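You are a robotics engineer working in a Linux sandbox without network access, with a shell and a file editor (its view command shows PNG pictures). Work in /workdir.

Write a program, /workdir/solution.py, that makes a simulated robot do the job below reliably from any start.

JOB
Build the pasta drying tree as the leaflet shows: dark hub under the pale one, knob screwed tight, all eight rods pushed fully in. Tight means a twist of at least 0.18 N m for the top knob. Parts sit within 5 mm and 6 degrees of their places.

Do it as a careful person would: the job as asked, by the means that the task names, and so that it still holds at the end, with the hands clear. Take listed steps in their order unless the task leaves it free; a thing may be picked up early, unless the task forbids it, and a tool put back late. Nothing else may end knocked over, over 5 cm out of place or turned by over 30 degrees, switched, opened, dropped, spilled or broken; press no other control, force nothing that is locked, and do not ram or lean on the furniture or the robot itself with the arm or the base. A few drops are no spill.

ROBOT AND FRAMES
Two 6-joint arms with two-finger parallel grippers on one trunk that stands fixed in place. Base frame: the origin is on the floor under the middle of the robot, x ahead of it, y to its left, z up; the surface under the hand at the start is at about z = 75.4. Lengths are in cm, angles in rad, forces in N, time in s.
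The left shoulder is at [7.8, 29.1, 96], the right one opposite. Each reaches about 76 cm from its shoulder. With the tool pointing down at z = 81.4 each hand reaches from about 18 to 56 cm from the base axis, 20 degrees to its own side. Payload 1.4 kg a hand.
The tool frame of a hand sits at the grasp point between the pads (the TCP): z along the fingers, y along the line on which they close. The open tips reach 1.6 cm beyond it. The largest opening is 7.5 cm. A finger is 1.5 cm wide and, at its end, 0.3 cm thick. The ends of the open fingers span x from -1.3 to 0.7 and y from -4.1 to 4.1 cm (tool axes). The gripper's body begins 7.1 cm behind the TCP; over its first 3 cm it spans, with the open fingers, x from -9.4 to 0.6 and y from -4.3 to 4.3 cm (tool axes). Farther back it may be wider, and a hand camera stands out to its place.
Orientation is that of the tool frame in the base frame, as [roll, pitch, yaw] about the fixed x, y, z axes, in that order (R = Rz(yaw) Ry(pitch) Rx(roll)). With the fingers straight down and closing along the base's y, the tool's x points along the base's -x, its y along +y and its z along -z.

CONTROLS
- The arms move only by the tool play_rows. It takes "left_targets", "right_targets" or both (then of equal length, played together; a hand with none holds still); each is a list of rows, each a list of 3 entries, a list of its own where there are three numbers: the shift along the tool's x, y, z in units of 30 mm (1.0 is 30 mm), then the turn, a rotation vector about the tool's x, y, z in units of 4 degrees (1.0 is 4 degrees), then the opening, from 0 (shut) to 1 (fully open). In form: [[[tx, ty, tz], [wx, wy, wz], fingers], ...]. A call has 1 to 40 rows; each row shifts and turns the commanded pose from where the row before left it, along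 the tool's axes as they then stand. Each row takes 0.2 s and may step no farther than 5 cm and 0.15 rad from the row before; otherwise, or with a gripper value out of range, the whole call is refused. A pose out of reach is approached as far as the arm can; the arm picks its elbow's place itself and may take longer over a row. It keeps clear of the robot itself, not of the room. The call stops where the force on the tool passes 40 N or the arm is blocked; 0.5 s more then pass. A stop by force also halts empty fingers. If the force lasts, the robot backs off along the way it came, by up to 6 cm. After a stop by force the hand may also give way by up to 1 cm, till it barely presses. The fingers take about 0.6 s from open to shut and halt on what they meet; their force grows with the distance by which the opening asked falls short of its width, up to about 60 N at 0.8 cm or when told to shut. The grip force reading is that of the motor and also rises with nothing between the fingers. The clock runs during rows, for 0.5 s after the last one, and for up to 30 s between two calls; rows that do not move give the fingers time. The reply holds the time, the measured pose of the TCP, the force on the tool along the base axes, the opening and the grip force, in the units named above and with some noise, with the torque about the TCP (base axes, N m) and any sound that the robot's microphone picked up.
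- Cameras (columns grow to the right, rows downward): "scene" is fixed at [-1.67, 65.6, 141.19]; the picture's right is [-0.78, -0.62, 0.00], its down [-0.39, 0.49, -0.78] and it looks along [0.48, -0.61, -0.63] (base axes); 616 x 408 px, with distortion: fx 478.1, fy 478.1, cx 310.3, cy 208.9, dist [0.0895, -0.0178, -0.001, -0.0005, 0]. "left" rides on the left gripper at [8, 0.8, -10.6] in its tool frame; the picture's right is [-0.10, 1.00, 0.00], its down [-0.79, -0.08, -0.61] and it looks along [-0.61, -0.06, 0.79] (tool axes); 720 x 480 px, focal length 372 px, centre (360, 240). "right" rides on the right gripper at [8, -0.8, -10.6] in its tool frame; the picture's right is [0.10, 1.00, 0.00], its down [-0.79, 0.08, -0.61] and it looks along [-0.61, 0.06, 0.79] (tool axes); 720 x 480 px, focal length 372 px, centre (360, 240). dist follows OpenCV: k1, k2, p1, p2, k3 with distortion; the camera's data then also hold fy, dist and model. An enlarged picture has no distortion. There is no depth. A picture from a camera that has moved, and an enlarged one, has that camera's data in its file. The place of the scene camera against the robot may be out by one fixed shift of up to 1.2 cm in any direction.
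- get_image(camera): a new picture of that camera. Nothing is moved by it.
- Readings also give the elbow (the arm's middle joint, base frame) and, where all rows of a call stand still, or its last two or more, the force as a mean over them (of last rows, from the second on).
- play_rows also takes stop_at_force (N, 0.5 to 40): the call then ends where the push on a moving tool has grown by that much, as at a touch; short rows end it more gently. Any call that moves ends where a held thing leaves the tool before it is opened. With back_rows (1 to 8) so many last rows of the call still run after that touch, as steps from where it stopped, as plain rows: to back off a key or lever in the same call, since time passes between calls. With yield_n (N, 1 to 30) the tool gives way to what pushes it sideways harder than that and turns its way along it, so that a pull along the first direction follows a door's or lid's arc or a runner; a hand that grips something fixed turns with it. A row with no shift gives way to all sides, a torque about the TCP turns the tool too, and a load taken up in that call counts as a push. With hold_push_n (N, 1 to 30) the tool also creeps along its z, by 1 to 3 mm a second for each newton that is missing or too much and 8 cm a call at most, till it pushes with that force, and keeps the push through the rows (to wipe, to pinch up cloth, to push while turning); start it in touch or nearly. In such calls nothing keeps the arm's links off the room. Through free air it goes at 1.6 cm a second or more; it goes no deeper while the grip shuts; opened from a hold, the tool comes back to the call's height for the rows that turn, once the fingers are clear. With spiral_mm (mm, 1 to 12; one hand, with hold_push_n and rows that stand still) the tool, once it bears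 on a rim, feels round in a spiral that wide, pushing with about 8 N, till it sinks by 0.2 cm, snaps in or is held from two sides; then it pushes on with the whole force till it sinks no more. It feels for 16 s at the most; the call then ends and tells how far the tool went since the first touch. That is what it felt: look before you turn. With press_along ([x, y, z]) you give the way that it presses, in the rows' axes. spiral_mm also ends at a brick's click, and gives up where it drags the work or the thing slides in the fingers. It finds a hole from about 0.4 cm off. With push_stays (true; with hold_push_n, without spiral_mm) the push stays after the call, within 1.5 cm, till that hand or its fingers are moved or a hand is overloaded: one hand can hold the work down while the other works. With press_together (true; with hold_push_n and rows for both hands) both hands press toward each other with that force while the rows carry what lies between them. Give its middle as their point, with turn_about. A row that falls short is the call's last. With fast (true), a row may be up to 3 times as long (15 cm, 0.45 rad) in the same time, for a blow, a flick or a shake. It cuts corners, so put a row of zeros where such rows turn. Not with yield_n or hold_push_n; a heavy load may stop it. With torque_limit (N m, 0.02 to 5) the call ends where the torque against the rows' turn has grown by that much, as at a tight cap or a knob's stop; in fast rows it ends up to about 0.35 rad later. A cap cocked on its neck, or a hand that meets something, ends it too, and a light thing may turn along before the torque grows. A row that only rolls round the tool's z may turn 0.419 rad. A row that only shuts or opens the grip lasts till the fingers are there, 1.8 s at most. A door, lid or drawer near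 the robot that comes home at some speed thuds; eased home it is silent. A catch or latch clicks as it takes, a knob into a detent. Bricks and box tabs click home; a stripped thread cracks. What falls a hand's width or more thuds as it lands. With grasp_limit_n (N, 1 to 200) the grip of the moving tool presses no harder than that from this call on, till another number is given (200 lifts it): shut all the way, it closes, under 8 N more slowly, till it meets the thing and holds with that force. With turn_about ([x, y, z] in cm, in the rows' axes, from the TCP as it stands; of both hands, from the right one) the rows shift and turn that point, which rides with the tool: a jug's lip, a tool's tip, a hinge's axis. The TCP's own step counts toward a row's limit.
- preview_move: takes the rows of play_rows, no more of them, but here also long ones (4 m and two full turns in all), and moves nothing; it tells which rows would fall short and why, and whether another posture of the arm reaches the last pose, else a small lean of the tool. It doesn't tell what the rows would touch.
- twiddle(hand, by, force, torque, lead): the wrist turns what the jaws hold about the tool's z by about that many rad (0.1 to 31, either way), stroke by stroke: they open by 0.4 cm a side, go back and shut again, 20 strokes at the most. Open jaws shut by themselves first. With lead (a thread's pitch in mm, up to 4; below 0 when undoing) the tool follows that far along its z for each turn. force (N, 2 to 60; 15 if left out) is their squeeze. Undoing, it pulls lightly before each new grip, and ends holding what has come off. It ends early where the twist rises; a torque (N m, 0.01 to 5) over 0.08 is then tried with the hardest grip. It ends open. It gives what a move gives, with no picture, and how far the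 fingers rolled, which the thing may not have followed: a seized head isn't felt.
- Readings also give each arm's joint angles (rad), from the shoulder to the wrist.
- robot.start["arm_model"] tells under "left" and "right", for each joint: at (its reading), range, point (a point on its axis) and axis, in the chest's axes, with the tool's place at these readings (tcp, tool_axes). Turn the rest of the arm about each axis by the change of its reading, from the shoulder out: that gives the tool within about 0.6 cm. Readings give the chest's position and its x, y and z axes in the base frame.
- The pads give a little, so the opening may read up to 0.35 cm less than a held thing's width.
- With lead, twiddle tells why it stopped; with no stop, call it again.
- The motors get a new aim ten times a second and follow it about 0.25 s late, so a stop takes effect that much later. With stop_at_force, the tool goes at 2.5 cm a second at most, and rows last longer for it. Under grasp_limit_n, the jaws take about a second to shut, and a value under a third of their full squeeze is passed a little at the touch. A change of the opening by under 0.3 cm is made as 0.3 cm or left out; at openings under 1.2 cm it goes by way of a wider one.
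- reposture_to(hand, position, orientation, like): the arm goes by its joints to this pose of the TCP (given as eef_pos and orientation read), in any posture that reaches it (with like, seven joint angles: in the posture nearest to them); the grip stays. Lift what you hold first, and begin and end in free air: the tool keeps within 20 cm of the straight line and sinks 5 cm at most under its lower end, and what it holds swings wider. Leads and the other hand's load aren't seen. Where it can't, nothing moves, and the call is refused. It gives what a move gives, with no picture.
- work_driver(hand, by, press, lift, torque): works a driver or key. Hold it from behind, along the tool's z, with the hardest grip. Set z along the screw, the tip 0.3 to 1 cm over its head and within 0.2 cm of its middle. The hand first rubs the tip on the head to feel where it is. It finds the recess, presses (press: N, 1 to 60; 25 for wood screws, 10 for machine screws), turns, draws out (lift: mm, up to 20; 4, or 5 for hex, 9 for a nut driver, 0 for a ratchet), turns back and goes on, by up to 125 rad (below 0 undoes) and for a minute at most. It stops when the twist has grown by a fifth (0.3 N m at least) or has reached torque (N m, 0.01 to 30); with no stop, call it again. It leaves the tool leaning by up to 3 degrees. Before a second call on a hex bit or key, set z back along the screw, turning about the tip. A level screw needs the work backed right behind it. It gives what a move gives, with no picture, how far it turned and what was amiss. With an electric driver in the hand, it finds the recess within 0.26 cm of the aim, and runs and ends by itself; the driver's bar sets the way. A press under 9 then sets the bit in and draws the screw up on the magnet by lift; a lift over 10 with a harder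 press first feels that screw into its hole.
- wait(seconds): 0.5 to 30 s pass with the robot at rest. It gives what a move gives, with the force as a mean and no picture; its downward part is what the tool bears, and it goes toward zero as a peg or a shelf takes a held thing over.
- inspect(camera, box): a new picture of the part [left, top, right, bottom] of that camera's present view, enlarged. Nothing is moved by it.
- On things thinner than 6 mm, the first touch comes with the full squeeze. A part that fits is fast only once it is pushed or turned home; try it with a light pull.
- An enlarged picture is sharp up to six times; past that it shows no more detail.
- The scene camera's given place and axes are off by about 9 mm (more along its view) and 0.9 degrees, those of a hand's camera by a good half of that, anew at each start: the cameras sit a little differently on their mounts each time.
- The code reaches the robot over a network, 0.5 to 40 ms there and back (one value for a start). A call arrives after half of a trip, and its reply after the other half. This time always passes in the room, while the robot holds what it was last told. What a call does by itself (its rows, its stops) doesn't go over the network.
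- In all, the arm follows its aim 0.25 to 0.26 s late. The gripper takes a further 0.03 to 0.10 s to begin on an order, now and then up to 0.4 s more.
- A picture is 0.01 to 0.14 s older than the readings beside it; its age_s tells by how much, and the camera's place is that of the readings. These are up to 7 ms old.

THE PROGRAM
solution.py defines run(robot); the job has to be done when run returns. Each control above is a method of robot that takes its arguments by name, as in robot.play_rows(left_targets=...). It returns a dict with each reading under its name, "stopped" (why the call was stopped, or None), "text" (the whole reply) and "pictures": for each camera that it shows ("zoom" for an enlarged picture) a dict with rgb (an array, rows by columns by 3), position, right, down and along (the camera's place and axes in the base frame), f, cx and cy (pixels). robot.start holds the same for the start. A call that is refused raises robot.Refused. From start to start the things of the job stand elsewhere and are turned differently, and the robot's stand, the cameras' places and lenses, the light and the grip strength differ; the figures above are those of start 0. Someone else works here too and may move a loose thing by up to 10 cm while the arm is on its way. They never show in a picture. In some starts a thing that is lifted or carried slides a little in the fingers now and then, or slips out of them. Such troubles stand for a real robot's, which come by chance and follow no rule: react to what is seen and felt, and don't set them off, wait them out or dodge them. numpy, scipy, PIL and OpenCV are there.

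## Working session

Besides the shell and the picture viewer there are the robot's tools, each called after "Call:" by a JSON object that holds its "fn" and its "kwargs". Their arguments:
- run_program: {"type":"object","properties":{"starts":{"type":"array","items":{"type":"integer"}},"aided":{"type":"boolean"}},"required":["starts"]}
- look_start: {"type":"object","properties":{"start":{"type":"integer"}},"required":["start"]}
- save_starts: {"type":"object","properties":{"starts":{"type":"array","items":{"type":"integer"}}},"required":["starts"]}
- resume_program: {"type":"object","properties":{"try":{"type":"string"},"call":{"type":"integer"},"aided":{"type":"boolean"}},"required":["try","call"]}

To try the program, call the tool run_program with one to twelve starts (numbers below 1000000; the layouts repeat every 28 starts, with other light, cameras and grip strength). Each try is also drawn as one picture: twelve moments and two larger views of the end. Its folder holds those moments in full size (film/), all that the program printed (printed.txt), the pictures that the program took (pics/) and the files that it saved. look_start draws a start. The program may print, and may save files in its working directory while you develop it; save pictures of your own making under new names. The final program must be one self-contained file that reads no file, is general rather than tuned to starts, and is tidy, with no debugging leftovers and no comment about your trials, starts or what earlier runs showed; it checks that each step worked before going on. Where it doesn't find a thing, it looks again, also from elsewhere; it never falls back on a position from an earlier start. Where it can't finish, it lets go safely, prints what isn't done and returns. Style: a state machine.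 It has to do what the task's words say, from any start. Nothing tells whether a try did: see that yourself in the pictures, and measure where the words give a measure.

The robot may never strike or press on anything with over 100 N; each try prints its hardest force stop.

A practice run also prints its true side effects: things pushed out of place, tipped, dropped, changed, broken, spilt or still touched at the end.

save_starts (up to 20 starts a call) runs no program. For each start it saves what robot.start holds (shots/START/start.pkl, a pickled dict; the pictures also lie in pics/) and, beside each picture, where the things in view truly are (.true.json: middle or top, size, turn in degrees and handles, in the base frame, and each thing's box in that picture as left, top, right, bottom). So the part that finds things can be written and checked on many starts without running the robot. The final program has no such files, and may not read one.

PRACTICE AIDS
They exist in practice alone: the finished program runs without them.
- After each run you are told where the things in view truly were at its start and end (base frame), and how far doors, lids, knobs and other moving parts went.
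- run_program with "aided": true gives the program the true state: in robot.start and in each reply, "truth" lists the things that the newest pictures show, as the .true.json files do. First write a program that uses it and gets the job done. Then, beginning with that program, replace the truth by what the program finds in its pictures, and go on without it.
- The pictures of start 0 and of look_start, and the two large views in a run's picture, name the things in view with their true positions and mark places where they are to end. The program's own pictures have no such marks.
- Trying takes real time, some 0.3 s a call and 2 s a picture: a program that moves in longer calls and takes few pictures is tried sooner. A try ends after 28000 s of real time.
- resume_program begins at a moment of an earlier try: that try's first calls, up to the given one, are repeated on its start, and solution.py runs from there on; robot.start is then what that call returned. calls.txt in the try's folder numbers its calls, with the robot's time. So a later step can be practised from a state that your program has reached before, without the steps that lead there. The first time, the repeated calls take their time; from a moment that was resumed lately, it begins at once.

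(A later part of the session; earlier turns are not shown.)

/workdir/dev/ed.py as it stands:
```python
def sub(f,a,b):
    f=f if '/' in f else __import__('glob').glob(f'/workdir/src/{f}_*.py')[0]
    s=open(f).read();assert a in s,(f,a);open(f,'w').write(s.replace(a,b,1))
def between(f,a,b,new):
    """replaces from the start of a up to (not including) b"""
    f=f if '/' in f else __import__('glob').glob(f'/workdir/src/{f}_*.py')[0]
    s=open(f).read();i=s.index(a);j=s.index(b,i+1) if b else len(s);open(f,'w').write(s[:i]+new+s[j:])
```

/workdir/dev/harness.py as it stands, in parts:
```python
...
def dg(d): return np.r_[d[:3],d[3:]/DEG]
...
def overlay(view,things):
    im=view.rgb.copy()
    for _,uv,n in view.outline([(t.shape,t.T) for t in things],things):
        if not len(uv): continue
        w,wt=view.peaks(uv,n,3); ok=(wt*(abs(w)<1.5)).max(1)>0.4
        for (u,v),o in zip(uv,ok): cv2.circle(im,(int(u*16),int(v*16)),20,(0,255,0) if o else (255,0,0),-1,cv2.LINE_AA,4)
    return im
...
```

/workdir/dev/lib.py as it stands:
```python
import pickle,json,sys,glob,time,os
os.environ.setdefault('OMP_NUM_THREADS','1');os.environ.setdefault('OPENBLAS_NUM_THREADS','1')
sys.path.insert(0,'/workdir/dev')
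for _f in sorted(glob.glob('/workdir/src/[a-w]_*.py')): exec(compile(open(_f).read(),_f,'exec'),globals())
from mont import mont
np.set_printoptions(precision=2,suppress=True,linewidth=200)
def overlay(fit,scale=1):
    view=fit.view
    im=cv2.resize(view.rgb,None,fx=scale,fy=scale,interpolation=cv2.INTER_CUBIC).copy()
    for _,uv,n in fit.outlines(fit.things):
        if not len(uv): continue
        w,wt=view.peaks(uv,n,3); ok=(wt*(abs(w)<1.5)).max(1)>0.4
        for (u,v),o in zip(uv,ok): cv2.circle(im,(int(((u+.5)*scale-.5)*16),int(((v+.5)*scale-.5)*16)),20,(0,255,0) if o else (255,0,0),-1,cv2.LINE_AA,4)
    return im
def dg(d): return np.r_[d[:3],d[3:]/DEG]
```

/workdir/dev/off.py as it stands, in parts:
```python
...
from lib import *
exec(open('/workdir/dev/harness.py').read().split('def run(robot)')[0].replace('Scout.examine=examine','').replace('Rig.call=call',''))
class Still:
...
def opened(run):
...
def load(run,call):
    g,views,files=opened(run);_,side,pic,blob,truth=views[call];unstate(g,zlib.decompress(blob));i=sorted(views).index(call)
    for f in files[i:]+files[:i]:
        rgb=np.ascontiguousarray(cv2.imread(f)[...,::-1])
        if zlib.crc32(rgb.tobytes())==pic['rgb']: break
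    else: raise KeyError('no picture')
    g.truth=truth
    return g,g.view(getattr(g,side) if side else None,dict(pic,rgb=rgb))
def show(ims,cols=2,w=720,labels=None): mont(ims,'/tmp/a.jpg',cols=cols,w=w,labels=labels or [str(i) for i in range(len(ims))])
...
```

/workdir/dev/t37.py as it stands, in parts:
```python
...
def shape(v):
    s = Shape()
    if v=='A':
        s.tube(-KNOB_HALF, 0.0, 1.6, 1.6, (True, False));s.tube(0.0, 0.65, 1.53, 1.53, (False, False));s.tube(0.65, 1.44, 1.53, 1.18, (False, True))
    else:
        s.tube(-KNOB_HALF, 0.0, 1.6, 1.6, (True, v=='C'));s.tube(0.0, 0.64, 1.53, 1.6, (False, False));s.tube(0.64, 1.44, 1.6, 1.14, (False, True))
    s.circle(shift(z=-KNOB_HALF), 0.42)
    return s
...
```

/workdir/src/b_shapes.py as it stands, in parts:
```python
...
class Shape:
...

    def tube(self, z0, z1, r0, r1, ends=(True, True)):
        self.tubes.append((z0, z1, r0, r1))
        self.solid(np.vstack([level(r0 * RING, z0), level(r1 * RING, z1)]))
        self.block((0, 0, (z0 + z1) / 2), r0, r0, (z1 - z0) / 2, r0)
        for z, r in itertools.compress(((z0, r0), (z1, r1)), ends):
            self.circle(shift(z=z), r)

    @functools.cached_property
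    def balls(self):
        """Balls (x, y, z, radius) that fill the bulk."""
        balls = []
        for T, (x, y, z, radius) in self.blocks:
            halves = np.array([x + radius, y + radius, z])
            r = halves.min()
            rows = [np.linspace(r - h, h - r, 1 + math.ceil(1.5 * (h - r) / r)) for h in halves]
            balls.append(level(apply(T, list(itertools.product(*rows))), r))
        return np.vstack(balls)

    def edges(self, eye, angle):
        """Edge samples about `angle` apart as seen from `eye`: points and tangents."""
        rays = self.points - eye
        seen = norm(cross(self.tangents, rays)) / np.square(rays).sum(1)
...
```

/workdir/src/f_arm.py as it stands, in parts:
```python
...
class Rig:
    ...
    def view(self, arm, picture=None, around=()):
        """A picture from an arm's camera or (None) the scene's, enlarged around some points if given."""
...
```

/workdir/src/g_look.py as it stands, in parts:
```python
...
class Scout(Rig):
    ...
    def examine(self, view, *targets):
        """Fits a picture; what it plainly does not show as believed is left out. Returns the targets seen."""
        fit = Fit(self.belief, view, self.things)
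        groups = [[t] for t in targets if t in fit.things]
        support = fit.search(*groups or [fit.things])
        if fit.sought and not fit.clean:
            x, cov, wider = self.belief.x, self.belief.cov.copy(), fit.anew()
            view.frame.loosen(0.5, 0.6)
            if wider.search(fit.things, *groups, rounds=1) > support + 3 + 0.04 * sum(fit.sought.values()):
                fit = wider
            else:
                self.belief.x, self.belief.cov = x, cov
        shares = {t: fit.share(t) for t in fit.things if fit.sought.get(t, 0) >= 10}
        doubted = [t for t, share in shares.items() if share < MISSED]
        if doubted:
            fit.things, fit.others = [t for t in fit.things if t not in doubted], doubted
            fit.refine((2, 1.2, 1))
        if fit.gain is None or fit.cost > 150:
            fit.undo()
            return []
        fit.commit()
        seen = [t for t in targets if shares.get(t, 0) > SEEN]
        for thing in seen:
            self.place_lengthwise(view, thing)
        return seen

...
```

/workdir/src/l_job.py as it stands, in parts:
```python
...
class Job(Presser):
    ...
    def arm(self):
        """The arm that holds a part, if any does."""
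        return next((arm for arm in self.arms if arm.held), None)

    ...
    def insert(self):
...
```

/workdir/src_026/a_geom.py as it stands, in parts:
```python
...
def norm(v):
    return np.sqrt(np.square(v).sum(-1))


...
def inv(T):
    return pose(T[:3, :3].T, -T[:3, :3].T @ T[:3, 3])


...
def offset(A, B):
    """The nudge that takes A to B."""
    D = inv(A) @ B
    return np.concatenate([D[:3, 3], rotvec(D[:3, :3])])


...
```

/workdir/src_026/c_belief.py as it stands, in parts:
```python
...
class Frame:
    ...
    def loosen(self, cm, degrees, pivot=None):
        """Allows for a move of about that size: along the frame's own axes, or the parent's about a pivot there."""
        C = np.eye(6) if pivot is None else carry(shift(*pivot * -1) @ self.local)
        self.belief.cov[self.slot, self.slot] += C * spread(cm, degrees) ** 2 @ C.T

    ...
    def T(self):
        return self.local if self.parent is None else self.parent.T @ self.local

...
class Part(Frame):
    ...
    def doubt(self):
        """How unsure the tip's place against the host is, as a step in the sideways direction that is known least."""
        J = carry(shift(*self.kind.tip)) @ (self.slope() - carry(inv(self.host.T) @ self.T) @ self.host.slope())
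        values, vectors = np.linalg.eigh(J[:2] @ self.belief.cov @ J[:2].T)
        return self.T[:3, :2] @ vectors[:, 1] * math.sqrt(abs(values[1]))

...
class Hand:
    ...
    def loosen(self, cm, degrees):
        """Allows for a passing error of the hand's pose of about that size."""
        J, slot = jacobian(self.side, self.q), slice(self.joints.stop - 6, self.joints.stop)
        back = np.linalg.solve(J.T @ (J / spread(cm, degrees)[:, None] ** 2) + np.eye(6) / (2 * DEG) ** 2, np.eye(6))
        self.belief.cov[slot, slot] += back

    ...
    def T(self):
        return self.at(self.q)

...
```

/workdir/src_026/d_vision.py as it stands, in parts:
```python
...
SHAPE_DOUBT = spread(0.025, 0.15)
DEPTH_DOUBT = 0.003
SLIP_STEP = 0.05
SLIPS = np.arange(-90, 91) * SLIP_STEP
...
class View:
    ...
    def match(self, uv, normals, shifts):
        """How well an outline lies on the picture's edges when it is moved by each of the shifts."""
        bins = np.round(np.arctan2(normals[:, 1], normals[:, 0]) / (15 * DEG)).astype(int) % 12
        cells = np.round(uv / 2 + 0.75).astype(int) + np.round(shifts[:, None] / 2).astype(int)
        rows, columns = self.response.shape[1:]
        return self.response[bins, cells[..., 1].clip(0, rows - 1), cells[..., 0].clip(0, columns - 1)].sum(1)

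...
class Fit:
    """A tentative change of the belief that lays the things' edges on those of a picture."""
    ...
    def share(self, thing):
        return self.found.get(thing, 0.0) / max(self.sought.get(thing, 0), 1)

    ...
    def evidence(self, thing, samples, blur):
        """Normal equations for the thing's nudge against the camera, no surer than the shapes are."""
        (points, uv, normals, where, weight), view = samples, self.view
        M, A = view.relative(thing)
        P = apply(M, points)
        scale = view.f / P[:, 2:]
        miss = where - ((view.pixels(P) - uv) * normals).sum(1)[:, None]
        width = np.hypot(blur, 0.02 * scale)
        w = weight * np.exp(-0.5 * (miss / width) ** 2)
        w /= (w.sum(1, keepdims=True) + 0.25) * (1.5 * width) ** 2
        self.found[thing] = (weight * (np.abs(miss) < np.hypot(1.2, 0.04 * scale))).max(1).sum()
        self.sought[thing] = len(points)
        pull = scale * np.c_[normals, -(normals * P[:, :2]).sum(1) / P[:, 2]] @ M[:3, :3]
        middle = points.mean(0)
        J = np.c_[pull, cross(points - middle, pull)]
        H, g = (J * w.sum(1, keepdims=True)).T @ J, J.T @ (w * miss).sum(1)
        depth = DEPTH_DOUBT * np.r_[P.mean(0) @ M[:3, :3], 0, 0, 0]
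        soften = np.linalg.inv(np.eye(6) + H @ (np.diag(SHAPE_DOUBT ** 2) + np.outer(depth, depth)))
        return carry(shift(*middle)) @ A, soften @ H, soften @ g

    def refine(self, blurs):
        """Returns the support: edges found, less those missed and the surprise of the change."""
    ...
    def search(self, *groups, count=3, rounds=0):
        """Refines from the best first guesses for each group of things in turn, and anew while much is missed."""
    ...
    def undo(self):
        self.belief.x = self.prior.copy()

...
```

```bash
cd /workdir && cat > dev/t38.py <<'E'
# replay helper looks at held parts; lateral error against the host after the look
from off import *
import sys,re
NAMES={'post':'post','dark hub':'dark hub','pale hub':'pale hub','knob':'knob'}
E=[]
for run in sorted(r.split('/')[-1] for a in sys.argv[1:] for r in glob.glob(f'/workdir/runs/{a}*')):
    g,views,files=opened(run);st=None;todo=[]
    for l in open(f'/workdir/runs/{run}/printed.txt'):
        m=re.match(r'== (\w+) ',l)
        if m: st=m[1]
        m=re.match(r'  #(\d+) look (left|right) f(\d+)',l)
        if m and st=='PRESENT' and int(m[3])>380 and 'rod' in l.split('|')[1]: todo.append(int(m[1]))
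    for c in todo:
        g,v=load(run,c);p=g.arm and g.arm.held
        if not p or v.frame is g.arm: continue
        host=[t for t in g.truth if p.host.name in t['name']];rods=[t for t in g.truth if 'rod' in t['name']]
        if not host or not rods: continue
        def err():
            d=p.T[:3,3]-p.host.T[:3,3];e=min((np.array(t['centre'])-host[0]['centre']-d for t in rods),key=norm)
            return norm(e@p.T[:3,:2])
        e0=err();seen=g.examine(v,p.host,p);f=Fit(g.belief,v,g.things);f.refine((1,));f.undo()
        E.append(err())
        if err()>0.45 and err()<4 or f.share(p)<0.7 and f.sought.get(p,0)>9: print(run[9:],c,p.name,f'err {e0:.2f} -> {err():.2f} doubt {norm(p.doubt()):.2f} share {f.share(p):.2f}/{f.sought.get(p)}',p in seen,flush=True)
    opened.cache_clear()
E=np.array(E);E=E[E<4];print(len(E),np.percentile(E,[50,75,90,95]))
E
cat > /tmp/e1.py <<'E'
import sys;sys.path.insert(0,'/workdir/dev')
from ed import *
sub('g','''            view.frame.loosen(0.5, 0.6)
            if wider.search(fit.things, *groups, rounds=1) > support + 3 + 0.04 * sum(fit.sought.values()):
                fit = wider
''','''            view.frame.loosen(0.5, 0.6)
            carried = [t for t in targets if t.parent in self.arms and t.parent is not view.frame]
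            for frame in carried + [t.parent for t in carried]:
                frame.loosen(0.35, 0.4)
            gain = wider.search(fit.things, *groups, rounds=1) - support
            if gain > 3 + 0.04 * sum(fit.sought.values()) or gain > 3 and any(wider.share(t) > fit.share(t) + 0.2 for t in carried):
                fit = wider
''')
sub('d','''DEPTH_DOUBT = 0.003
''','''DEPTH_DOUBT, WIDTH_DOUBT = 0.003, 0.02
''')
sub('d','''depth = DEPTH_DOUBT * np.r_''','''depth = max(DEPTH_DOUBT, WIDTH_DOUBT / thing.shape.width) * np.r_''')
sub('b','''    @functools.cached_property
    def balls(self):''','''    @functools.cached_property
    def width(self):
        """The size by which a picture tells how far off the thing is."""
        return np.median(np.ptp(np.vstack([self.corners, self.points]), axis=0))

    @functools.cached_property
    def balls(self):''')
E
cd dev; python3 t38.py 026_start57 026_start71 026_start78 026_start76 > /tmp/o1.txt 2>&1; python3 /tmp/e1.py;  (python3 t38.py 026_start57 026_start71 026_start78 026_start76 > /tmp/o2.txt 2>&1 & python3 t38.py 026_start100 026_start59 026_start95 026_start77 > /tmp/o3.txt 2>&1; wait); cat /tmp/o1.txt; echo NEW; cat /tmp/o2.txt /tmp/o3.txt
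```

```text
57 375 rod 5 err 0.81 -> 1.13 doubt 0.08 share 0.53/51 False
57 378 rod 5 err 1.07 -> 1.21 doubt 0.10 share 0.50/59 False
57 381 rod 5 err 1.10 -> 1.18 doubt 0.10 share 0.52/66 False
57 506 rod 6 err 0.17 -> 0.11 doubt 0.27 share 0.64/36 True
71 600 rod 3 err 0.61 -> 1.07 doubt 0.07 share 0.63/47 True
71 603 rod 3 err 1.07 -> 0.96 doubt 0.09 share 0.97/35 True
71 607 rod 3 err 0.99 -> 0.97 doubt 0.09 share 0.29/45 False
71 610 rod 3 err 0.96 -> 1.11 doubt 0.05 share 0.52/60 False
71 613 rod 3 err 1.08 -> 1.10 doubt 0.04 share 0.55/65 True
71 658 rod 3 err 0.82 -> 1.00 doubt 0.06 share 0.55/49 True
71 661 rod 3 err 1.02 -> 1.03 doubt 0.10 share 0.20/39 False
71 664 rod 3 err 1.03 -> 1.06 doubt 0.08 share 0.57/56 True
71 668 rod 3 err 1.11 -> 1.12 doubt 0.05 share 0.55/76 False
71 722 rod 3 err 1.08 -> 1.02 doubt 0.06 share 0.49/45 False
71 725 rod 3 err 0.94 -> 0.97 doubt 0.06 share 0.53/51 False
71 728 rod 3 err 0.95 -> 0.97 doubt 0.09 share 0.17/65 False
71 731 rod 3 err 1.15 -> 1.37 doubt 0.07 share 0.43/89 False
71 805 rod 3 err 0.25 -> 0.25 doubt 0.10 share 0.23/44 False
76 454 rod 6 err 0.17 -> 0.22 doubt 0.17 share 0.57/39 True
76 459 rod 6 err 0.11 -> 0.11 doubt 0.12 share 0.66/49 True
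76 744 rod 8 err 0.16 -> 0.20 doubt 0.06 share 0.65/57 True
78 480 rod 6 err 0.20 -> 0.17 doubt 0.18 share 0.68/39 True
78 489 rod 6 err 0.11 -> 0.12 doubt 0.11 share 0.45/97 False
78 492 rod 6 err 0.14 -> 0.12 doubt 0.14 share 0.59/74 True
78 496 rod 6 err 0.17 -> 0.17 doubt 0.15 share 0.30/92 False
78 499 rod 6 err 0.22 -> 0.23 doubt 0.14 share 0.53/47 False
78 502 rod 6 err 0.18 -> 0.18 doubt 0.12 share 0.50/63 False
78 840 rod 8 err 0.08 -> 0.12 doubt 0.07 share 0.66/41 True
103 [0.16 0.22 1.01 1.11]
NEW
57 378 rod 5 err 1.07 -> 0.59 doubt 0.40 share 0.86/56 True
57 381 rod 5 err 1.10 -> 0.64 doubt 0.43 share 0.80/60 True
57 506 rod 6 err 0.17 -> 0.13 doubt 0.27 share 0.61/36 True
71 603 rod 3 err 1.07 -> 0.73 doubt 0.37 share 0.97/35 True
71 607 rod 3 err 0.99 -> 0.68 doubt 0.36 share 0.97/44 True
71 661 rod 3 err 1.02 -> 0.65 doubt 0.37 share 0.97/35 True
76 454 rod 6 err 0.17 -> 0.22 doubt 0.17 share 0.57/39 True
76 459 rod 6 err 0.11 -> 0.11 doubt 0.12 share 0.66/49 True
76 744 rod 8 err 0.16 -> 0.63 doubt 0.37 share 0.99/55 True
76 747 rod 8 err 0.09 -> 0.57 doubt 0.35 share 0.96/73 True
78 480 rod 6 err 0.20 -> 0.17 doubt 0.18 share 0.68/39 True
78 489 rod 6 err 0.11 -> 0.12 doubt 0.11 share 0.45/97 False
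78 492 rod 6 err 0.14 -> 0.12 doubt 0.15 share 0.59/74 True
78 496 rod 6 err 0.17 -> 0.17 doubt 0.15 share 0.31/92 False
78 499 rod 6 err 0.22 -> 0.23 doubt 0.14 share 0.53/47 False
78 502 rod 6 err 0.18 -> 0.18 doubt 0.12 share 0.50/63 False
78 574 rod 6 err 0.15 -> 0.12 doubt 0.19 share 0.68/37 True
78 840 rod 8 err 0.08 -> 0.12 doubt 0.07 share 0.64/41 True
103 [0.15 0.2  0.28 0.59]
100 650 rod 3 err 0.26 -> 0.50 doubt 0.22 share 0.96/35 True
100 654 rod 3 err 0.94 -> 0.69 doubt 0.41 share 0.96/37 True
100 867 rod 8 err 0.07 -> 0.68 doubt 0.38 share 0.99/40 True
59 497 rod 6 err 0.31 -> 0.11 doubt 0.18 share 0.59/40 True
59 717 rod 8 err 0.06 -> 0.79 doubt 0.38 share 0.99/40 True
59 721 rod 8 err 0.04 -> 0.04 doubt 0.06 share 0.70/50 True
77 487 rod 5 err 0.69 -> 0.56 doubt 0.30 share 0.89/49 True
77 835 rod 8 err 0.35 -> 1.04 doubt 0.36 share 0.98/50 True
95 474 rod 6 err 0.21 -> 0.19 doubt 0.20 share 0.60/40 True
95 480 rod 6 err 0.14 -> 0.15 doubt 0.15 share 0.67/46 True
95 748 rod 8 err 0.13 -> 0.49 doubt 0.43 share 0.99/34 True
86 [0.14 0.25 0.33 0.54]
```

```bash
cd /workdir/dev && cat > /tmp/t.py <<'E'
import sys;sys.path.insert(0,'/workdir/dev')
from off import *
ims=[];L=[]
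for run,c in [('59',717),('77',835),('76',747),('78',489),('78',496),('95',480)]:
    g,v=load('026_start'+run,c);p=g.arm.held
    a=overlay(v,[p,p.host]);T0=p.T;g.examine(v,p.host,p);b=overlay(v,[p,p.host]);ims+=[a,b];L+=[f'{run} {c} before','after']
    print(run,c,dg(offset(T0,p.T)),inv(v.T)[:3,:3]@(p.T-T0)[:3,3])
show(ims,4,480,L)
E
python3 /tmp/t.py
```

```text
59 717 [ 0.66  0.59 -0.07  0.34 -0.13 -0.09] [-0.09 -0.48  0.75]
77 835 [ 0.53  0.41 -0.02  0.34  0.05  0.12] [-0.22 -0.35  0.54]
76 747 [ 0.47  0.46 -0.02  0.04 -0.03 -0.  ] [-0.17 -0.26  0.58]
78 489 [-0.   -0.02  0.01 -0.06  0.01  0.01] [-0.01 -0.01 -0.01]
78 496 [-0.  0.  0. -0.  0. -0.] [-0.  0.  0.]
95 480 [-0.    0.05 -0.02  0.04  0.01 -0.  ] [0.03 0.03 0.03]
```

View /tmp/a.jpg

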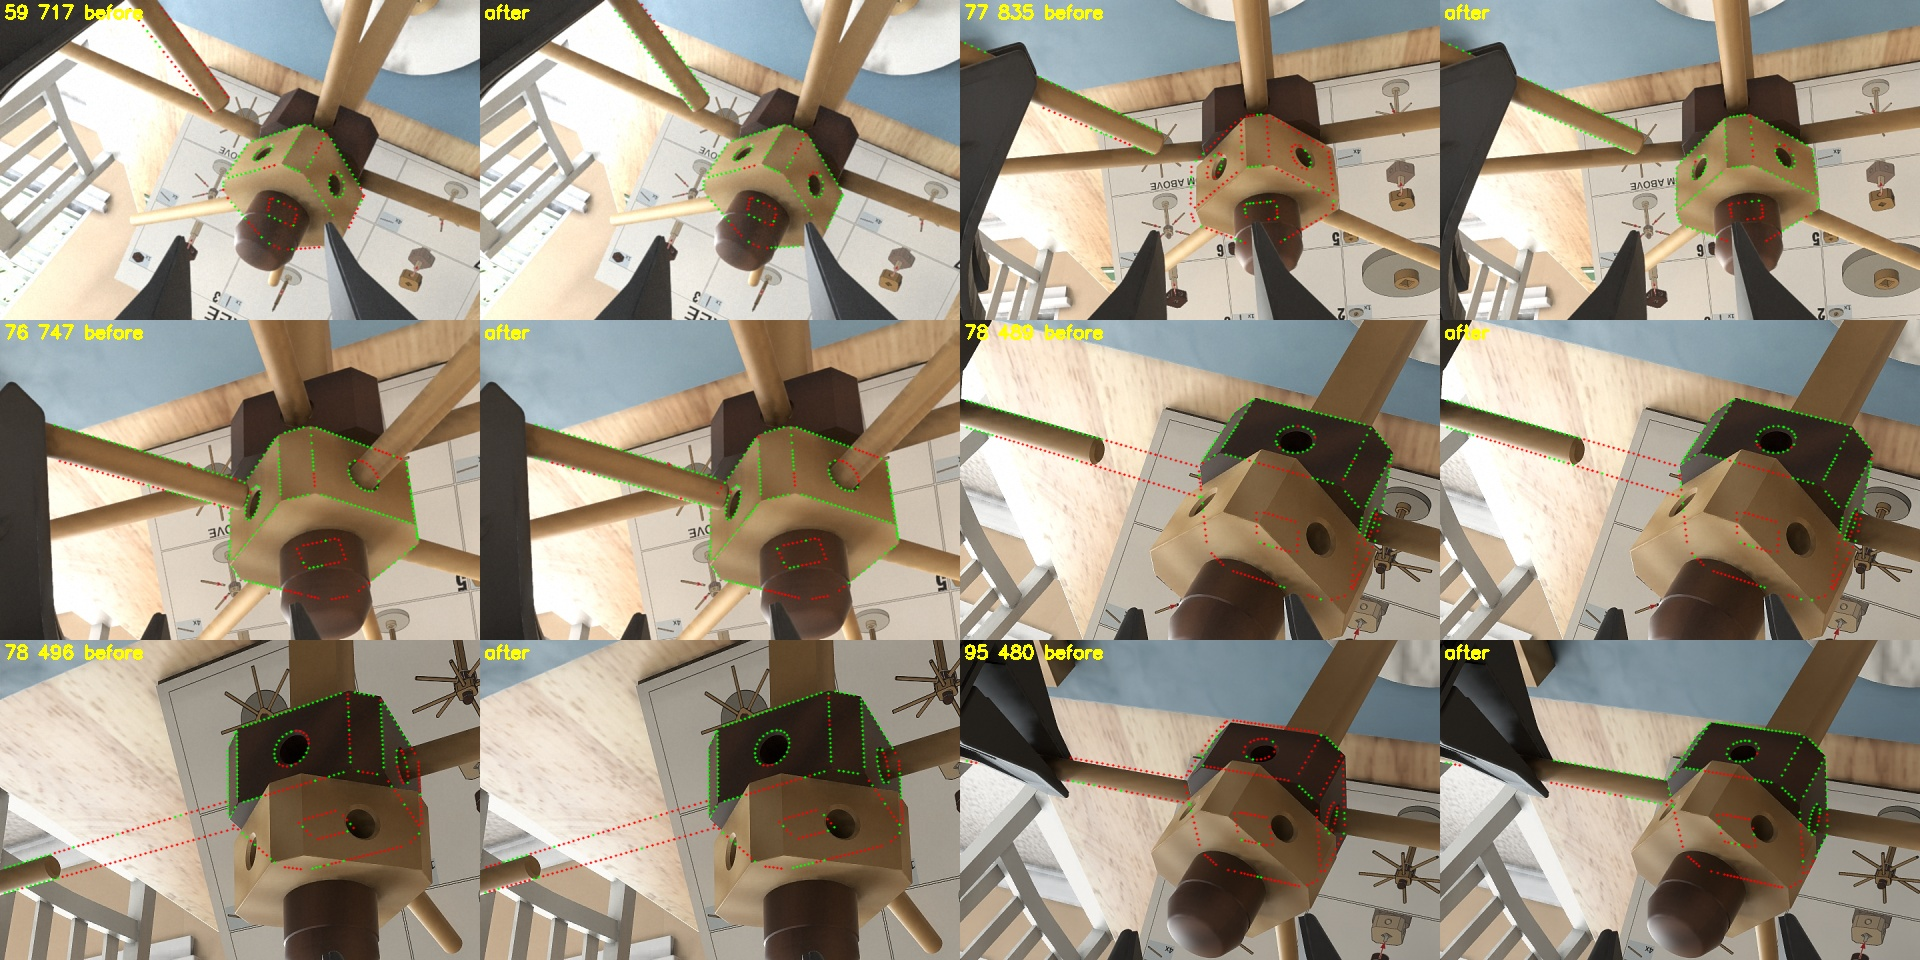

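```bash
cd /workdir; ls; wc -l src/*; cat build.sh; diff -ru src_026 src | head -400
```

```text
__pycache__
build.sh
dev
pics
runs
shots
solution.py
src
src_024
src_025
src_026
src_old
start0
   194 src/a_geom.py
   294 src/b_shapes.py
   201 src/c_belief.py
   320 src/d_vision.py
    92 src/e_plan.py
   239 src/f_arm.py
   280 src/g_look.py
   209 src/h_grip.py
   113 src/i_fit.py
    80 src/j_knob.py
   115 src/k_rods.py
   214 src/l_job.py
  2351 total
#!/bin/bash
# build.sh [experiment files...]: with none, the final program
cd /workdir
if [ $# -eq 0 ]; then cat src/*.py > solution.py; else cat src/*.py dev/harness.py $(for x in "$@"; do echo dev/$x.py; done) > solution.py; fi
python3 -m py_compile solution.py && wc -l solution.py
diff -ru src_026/b_shapes.py src/b_shapes.py
--- src_026/b_shapes.py	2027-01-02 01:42:26.904324041 +0000
+++ src/b_shapes.py	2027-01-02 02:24:58.745410129 +0000
@@ -1,7 +1,7 @@
 # ---------------------------------------------------------------- the shapes of things
 
 EDGE_STEP = 0.04
-BOARD_Z, BOARD_THICK = 76.6, 1.2
+BOARD_Z, BOARD_THICK, BOARD_HALF = 76.6, 1.2, (16.0, 38.0)
 COLLAR_TOP, SOCKET_DEPTH = 4.7, 3.5
 SHOULDER, SPIGOT_TOP, STUD_TOP = 21.5, 27.1, 28.5
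 HUB_HALF, HUB_THICK, HOLE_DEPTH = 2.8, 2.8, 1.8
@@ -82,6 +82,11 @@
             self.circle(shift(z=z), r)
 
+    def width(self):
+        """The size by which a picture tells how far off the thing is."""
+        return np.median(np.ptp(np.vstack([self.corners, self.points]), axis=0))
+
+    @functools.cached_property
     def balls(self):
         """Balls (x, y, z, radius) that fill the bulk."""
         balls = []
@@ -183,9 +188,9 @@
 
 def knob_shape():
     shape = Shape()
-    shape.tube(-KNOB_HALF, 0.0, 1.6, 1.6, (True, False))
-    shape.tube(0.0, 0.65, 1.53, 1.53, (False, False))
-    shape.tube(0.65, 1.44, 1.53, 1.18, (False, True))
+    shape.tube(-KNOB_HALF, 0.0, 1.6, 1.6)
+    shape.tube(0.0, 0.64, 1.53, 1.6, (False, False))
+    shape.tube(0.64, 1.44, 1.6, 1.14, (False, True))
     shape.circle(shift(z=-KNOB_HALF), 0.42)
     return shape
 
diff -ru src_026/d_vision.py src/d_vision.py
--- src_026/d_vision.py	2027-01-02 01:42:26.904414052 +0000
+++ src/d_vision.py	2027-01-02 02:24:58.744588689 +0000
@@ -1,7 +1,7 @@
 # ---------------------------------------------------------------- fitting the shapes' edges to pictures
 
 SHAPE_DOUBT = spread(0.025, 0.15)
-DEPTH_DOUBT = 0.003
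+DEPTH_DOUBT, WIDTH_DOUBT = 0.003, 0.02
 SLIP_STEP = 0.05
 SLIPS = np.arange(-90, 91) * SLIP_STEP
 
@@ -214,7 +214,7 @@
         middle = points.mean(0)
         J = np.c_[pull, cross(points - middle, pull)]
         H, g = (J * w.sum(1, keepdims=True)).T @ J, J.T @ (w * miss).sum(1)
-        depth = DEPTH_DOUBT * np.r_[P.mean(0) @ M[:3, :3], 0, 0, 0]
+        depth = max(DEPTH_DOUBT, WIDTH_DOUBT / thing.shape.width) * np.r_[P.mean(0) @ M[:3, :3], 0, 0, 0]
         soften = np.linalg.inv(np.eye(6) + H @ (np.diag(SHAPE_DOUBT ** 2) + np.outer(depth, depth)))
         return carry(shift(*middle)) @ A, soften @ H, soften @ g
 
diff -ru src_026/f_arm.py src/f_arm.py
--- src_026/f_arm.py	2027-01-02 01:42:26.904446862 +0000
+++ src/f_arm.py	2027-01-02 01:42:26.942079448 +0000
@@ -163,7 +163,8 @@
         self.hubs = [Part(self.belief, "dark hub", DARK_HUB), Part(self.belief, "pale hub", PALE_HUB)]
         self.knob = Part(self.belief, "knob", KNOB)
         self.rods = [Part(self.belief, f"rod {k + 1}", ROD) for k in range(8)]
-        self.parts = [self.base, self.post, *self.hubs, self.knob, *self.rods]
+        self.small = [*self.hubs, self.knob]
+        self.parts = [self.base, self.post, *self.small, *self.rods]
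 
     @property
     def things(self):
diff -ru src_026/g_look.py src/g_look.py
--- src_026/g_look.py	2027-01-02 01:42:26.904463122 +0000
+++ src/g_look.py	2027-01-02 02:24:58.742463997 +0000
@@ -1,7 +1,7 @@
 # ---------------------------------------------------------------- finding things
 
 BOARD_TONE, TONE_DOUBT = np.array([4.8, -0.17, 0.04]), np.array([0.3, 0.11, 0.035])
-SURE, SEEN, LIKELY, MISSED = 0.69, 0.55, 0.45, 0.4
+SURE, SEEN, LIKELY, MISSED = 0.66, 0.55, 0.45, 0.4
 WHOLE_TABLE = (-20, 30, -45, 45)
 LOOKOUTS = [(x, y, 0.0) for x in (-6, 16) for y in (-38, -22, -7, 7, 22, 38)]
 
@@ -16,7 +16,7 @@
             warmth = view.tones(points)[:, 1]
             blue += view.sees(points, []) * (1.0 * (warmth < -0.06) - (warmth > 0.15))
         for yaw in np.arange(-90, 90, 3) * DEG:
-            beyond = (np.abs(grid(-46, 47, -46, 47, 1.0) @ rz(yaw)[:2, :2]) - (16, 38)).max(1).reshape(93, 93)
+            beyond = (np.abs(grid(-46, 47, -46, 47, 1.0) @ rz(yaw)[:2, :2]) - BOARD_HALF).max(1).reshape(93, 93)
             pattern = np.select([beyond < -6, beyond < 0, beyond < 4], [0.3, 1.0, -1.5]).astype(np.float32)
             score = cv2.filter2D(blue.reshape(128, 128), -1, pattern, borderType=cv2.BORDER_CONSTANT)
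             tops = np.flatnonzero(score >= cv2.dilate(score, np.ones((9, 9))))
@@ -60,7 +60,11 @@
         if fit.sought and not fit.clean:
             x, cov, wider = self.belief.x, self.belief.cov.copy(), fit.anew()
             view.frame.loosen(0.5, 0.6)
-            if wider.search(fit.things, *groups, rounds=1) > support + 3 + 0.04 * sum(fit.sought.values()):
+            carried = [t for t in targets if t.parent in self.arms and t.parent is not view.frame]
+            for frame in carried + [t.parent for t in carried]:
+                frame.loosen(0.35, 0.4)
+            gain = wider.search(fit.things, *groups, rounds=1) - support
+            if gain > 3 + 0.04 * sum(fit.sought.values()) or gain > 3 and any(wider.share(t) > fit.share(t) + 0.2 for t in carried):
                 fit = wider
             else:
                 self.belief.x, self.belief.cov = x, cov
@@ -101,9 +105,15 @@
 
     def ground(self, xy):
         """The height of what lies under these places, in the board's frame."""
-        z = np.where((np.abs(xy) < (16, 38)).all(1), 0.0, -BOARD_THICK)
+        z = np.where((np.abs(xy) < BOARD_HALF).all(1), 0.0, -BOARD_THICK)
         return np.where(norm(xy - self.base.local[:2, 3]) < 8.8, 2.6, z) if self.base.known else z
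 
+    def leaning(self, part, xy, rests):
+        """The upright ones of these rests, tipped outward, if the part is small and this place is at the board's edge."""
+        beyond = np.abs(xy) - BOARD_HALF
+        outward = np.r_[np.sign(xy) * (beyond == beyond.max()) * (np.abs(beyond) < 3.0), 0]
+        return [rot(27 * DEG * cross(UP, outward)) @ R for R in rests if part in self.small and outward.any() and R[2, 2] > 0.9]
+
     def set_down(self, part, local):
         """Believes the part to be about there: flat on the ground, unless it may lean on something."""
         part.put(self.board, local, 0.02, 0.1)
@@ -121,16 +131,19 @@
         for height, rests in itertools.groupby(part.kind.rests, lambda R: np.ptp(part.shape.corners @ R[2]).round(1) / 2):
             rests, places = list(rests), level(xy, ground + height)
             like = self.likeness(view, part, apply(board, places + (0, 0, 0.5 * height)))
+            if part in self.hubs:
+                like = cv2.dilate(like.reshape(len(np.unique(xy[:, 0])), -1), np.ones((5, 5))).ravel()
             keep = np.flatnonzero(like > 0.2)
             keep = keep[view.sees(apply(board, places[keep] + (0, 0, height)), self.things)]
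-            tiles = np.floor((xy[keep] - area[::2]) / 3) @ (1000, 1)
+            tiles = np.round((xy[keep] - xy.mean(0)) / 3) @ (1000, 1) + ground[keep] / 10
             for tile in np.unique(tiles):
                 cells = keep[tiles == tile]
                 uv = view.pixels(apply(into @ board, places[cells]))
                 centre = norm(uv - uv.mean(0)).argmin()
-                poses = [pose(R, places[cells[centre]] - R @ part.kind.middle) for R in rests]
+                turns = rests + self.leaning(part, xy[cells[centre]], rests)
+                poses = [pose(R, places[cells[centre]] - R @ part.kind.middle) for R in turns]
                 outlines = view.outline([(part.shape, board @ T) for T in poses], self.things, 5.0)
-                for R, (_, at, normals) in zip(rests, outlines):
+                for R, (_, at, normals) in zip(turns, outlines):
                     if len(at) > 9:
                         score = view.match(at, normals, uv - uv[centre]) / (len(at) + 10) + 0.15 * like[cells]
                         out.append((score.max(), pose(R, places[cells[score.argmax()]] - R @ part.kind.middle)))
@@ -138,16 +151,17 @@
 
     def sighting(self, view, part, area, not_at):
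         """The best (merit, pose in the board's frame, view) at which a picture shows the part."""
+        believed = [inv(self.board.T) @ part.T] if part.known else []
         part.anchor, tried, best = None, [], (0.0, None, view)
         others, room = self.things, self.clutter(part)
         middle = apply(self.board.T, (np.mean(area[:2]), np.mean(area[2:]), 0))
-        coarse = view if area is WHOLE_TABLE else view.shrunk(13 * norm(middle - view.T[:3, 3]))
-        for T in self.candidates(coarse, part, area):
+        coarse, tries = (view, 12) if area is WHOLE_TABLE else (view.shrunk(13 * norm(middle - view.T[:3, 3])), 30)
+        for T in believed + self.candidates(coarse, part, area):
             place = apply(T, part.kind.middle)
             near = [R for p, R in tried if norm(place - p) < 2]
-            if len(tried) > 19:
+            if len(tried) > tries + 10:
                 break
-            if len(near) > 11 or sum(R[2] @ T[2, :3] > 0.9 for R in near) > 3 or any(norm(place - p) < 2 for p in not_at):
+            if len(near) >= tries or sum(R[2] @ T[2, :3] > 0.9 for R in near) >= tries / 3 or any(norm(place - p) < 2 for p in not_at):
                 continue
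             self.set_down(part, T)
             if room.clearance(placed(part.T, part.shape.balls)) < -1.0:
@@ -156,16 +170,22 @@
             rough, fit = Fit(self.belief, coarse, [part], others), Fit(self.belief, view, [part], others)
             rough.refine((4, 2.5, 1.5))
             fit.refine((2, 1.2, 1))
-            balls = placed(part.T, part.shape.balls)
-            likeness = self.likeness(view, part, balls[:, :3]).mean()
-            merit = fit.found.get(part, 0) / (fit.sought.get(part, 0) + 7) - 0.005 * fit.cost + 0.3 * min(likeness - 0.3, 0)
-            if merit > best[0] and room.clearance(balls) > -0.6 and likeness > 0.15:
-                if not part.shape.shaft or view.shaft_end(part, others):
-                    best = (merit, part.local, view)
+            merit = self.merit(fit, part, room)
+            if merit > best[0] and (not part.shape.shaft or view.shaft_end(part, others)):
+                best = (merit, part.local, view)
             fit.undo()
         part.anchor = None
         return best
 
+    def merit(self, fit, part, room):
+        """The share of a part's edges that a fit has found, less for an odd colour, for leaning and for lying in something."""
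+        balls = placed(part.T, part.shape.balls)
+        likeness, clearance = self.likeness(fit.view, part, balls[:, :3]).mean(), room.clearance(balls)
+        if likeness < 0.15 or clearance < -0.6:
+            return 0.0
+        odd = 0.3 * max(0.3 - likeness, 0) + 0.25 * max(-0.15 - clearance, 0) + 0.07 * (0.2 < abs(part.T[2, 2]) < 0.98)
+        return fit.found.get(part, 0) / (fit.sought.get(part, 0) + 7) - 0.005 * fit.cost - odd
+
     def spot(self, views, part, bar=LIKELY, area=WHOLE_TABLE, not_at=()):
         """Seeks a part in an area (x, x, y, y) of the board's frame. Returns whether some picture shows it that well."""
         merit, local, view = max((self.sighting(view, part, area, not_at) for view in views), key=lambda found: found[0])
diff -ru src_026/l_job.py src/l_job.py
--- src_026/l_job.py	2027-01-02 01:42:26.904539472 +0000
+++ src/l_job.py	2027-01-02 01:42:26.943292359 +0000
@@ -45,11 +45,10 @@
         views = [self.view(eye) for eye in (None, *self.arms)]
         if not self.find_board(views):
             raise Trouble("the board is not seen")
-        small = (*self.hubs, self.knob)
-        guesses = {part: part.local for part in (self.base, *small) if self.spot(views[1:], part)}
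-        for part in small:
+        guesses = {part: part.local for part in (self.base, *self.small) if self.spot(views[1:], part)}
+        for part in self.small:
             part.lose()
-        for part in small:
+        for part in self.small:
             if part in guesses:
                 self.set_down(part, guesses[part])
             with contextlib.suppress(Trouble):
@@ -80,7 +79,7 @@
         if not part.known and part.host and part.last is not None:
             if norm(offset(part.home, part.last)[:3]) < part.depth + HOVER + 2 and self.seen_in_seat(part):
                 return State.VERIFY
-        for other in (*self.hubs, self.knob) if self.failures > 1 and not part.known else ():
+        for other in self.small if self.failures > 1 and not part.known else ():
             if other.parent is self.board:
                 other.lose()
         if not part.known and part is self.post:
```

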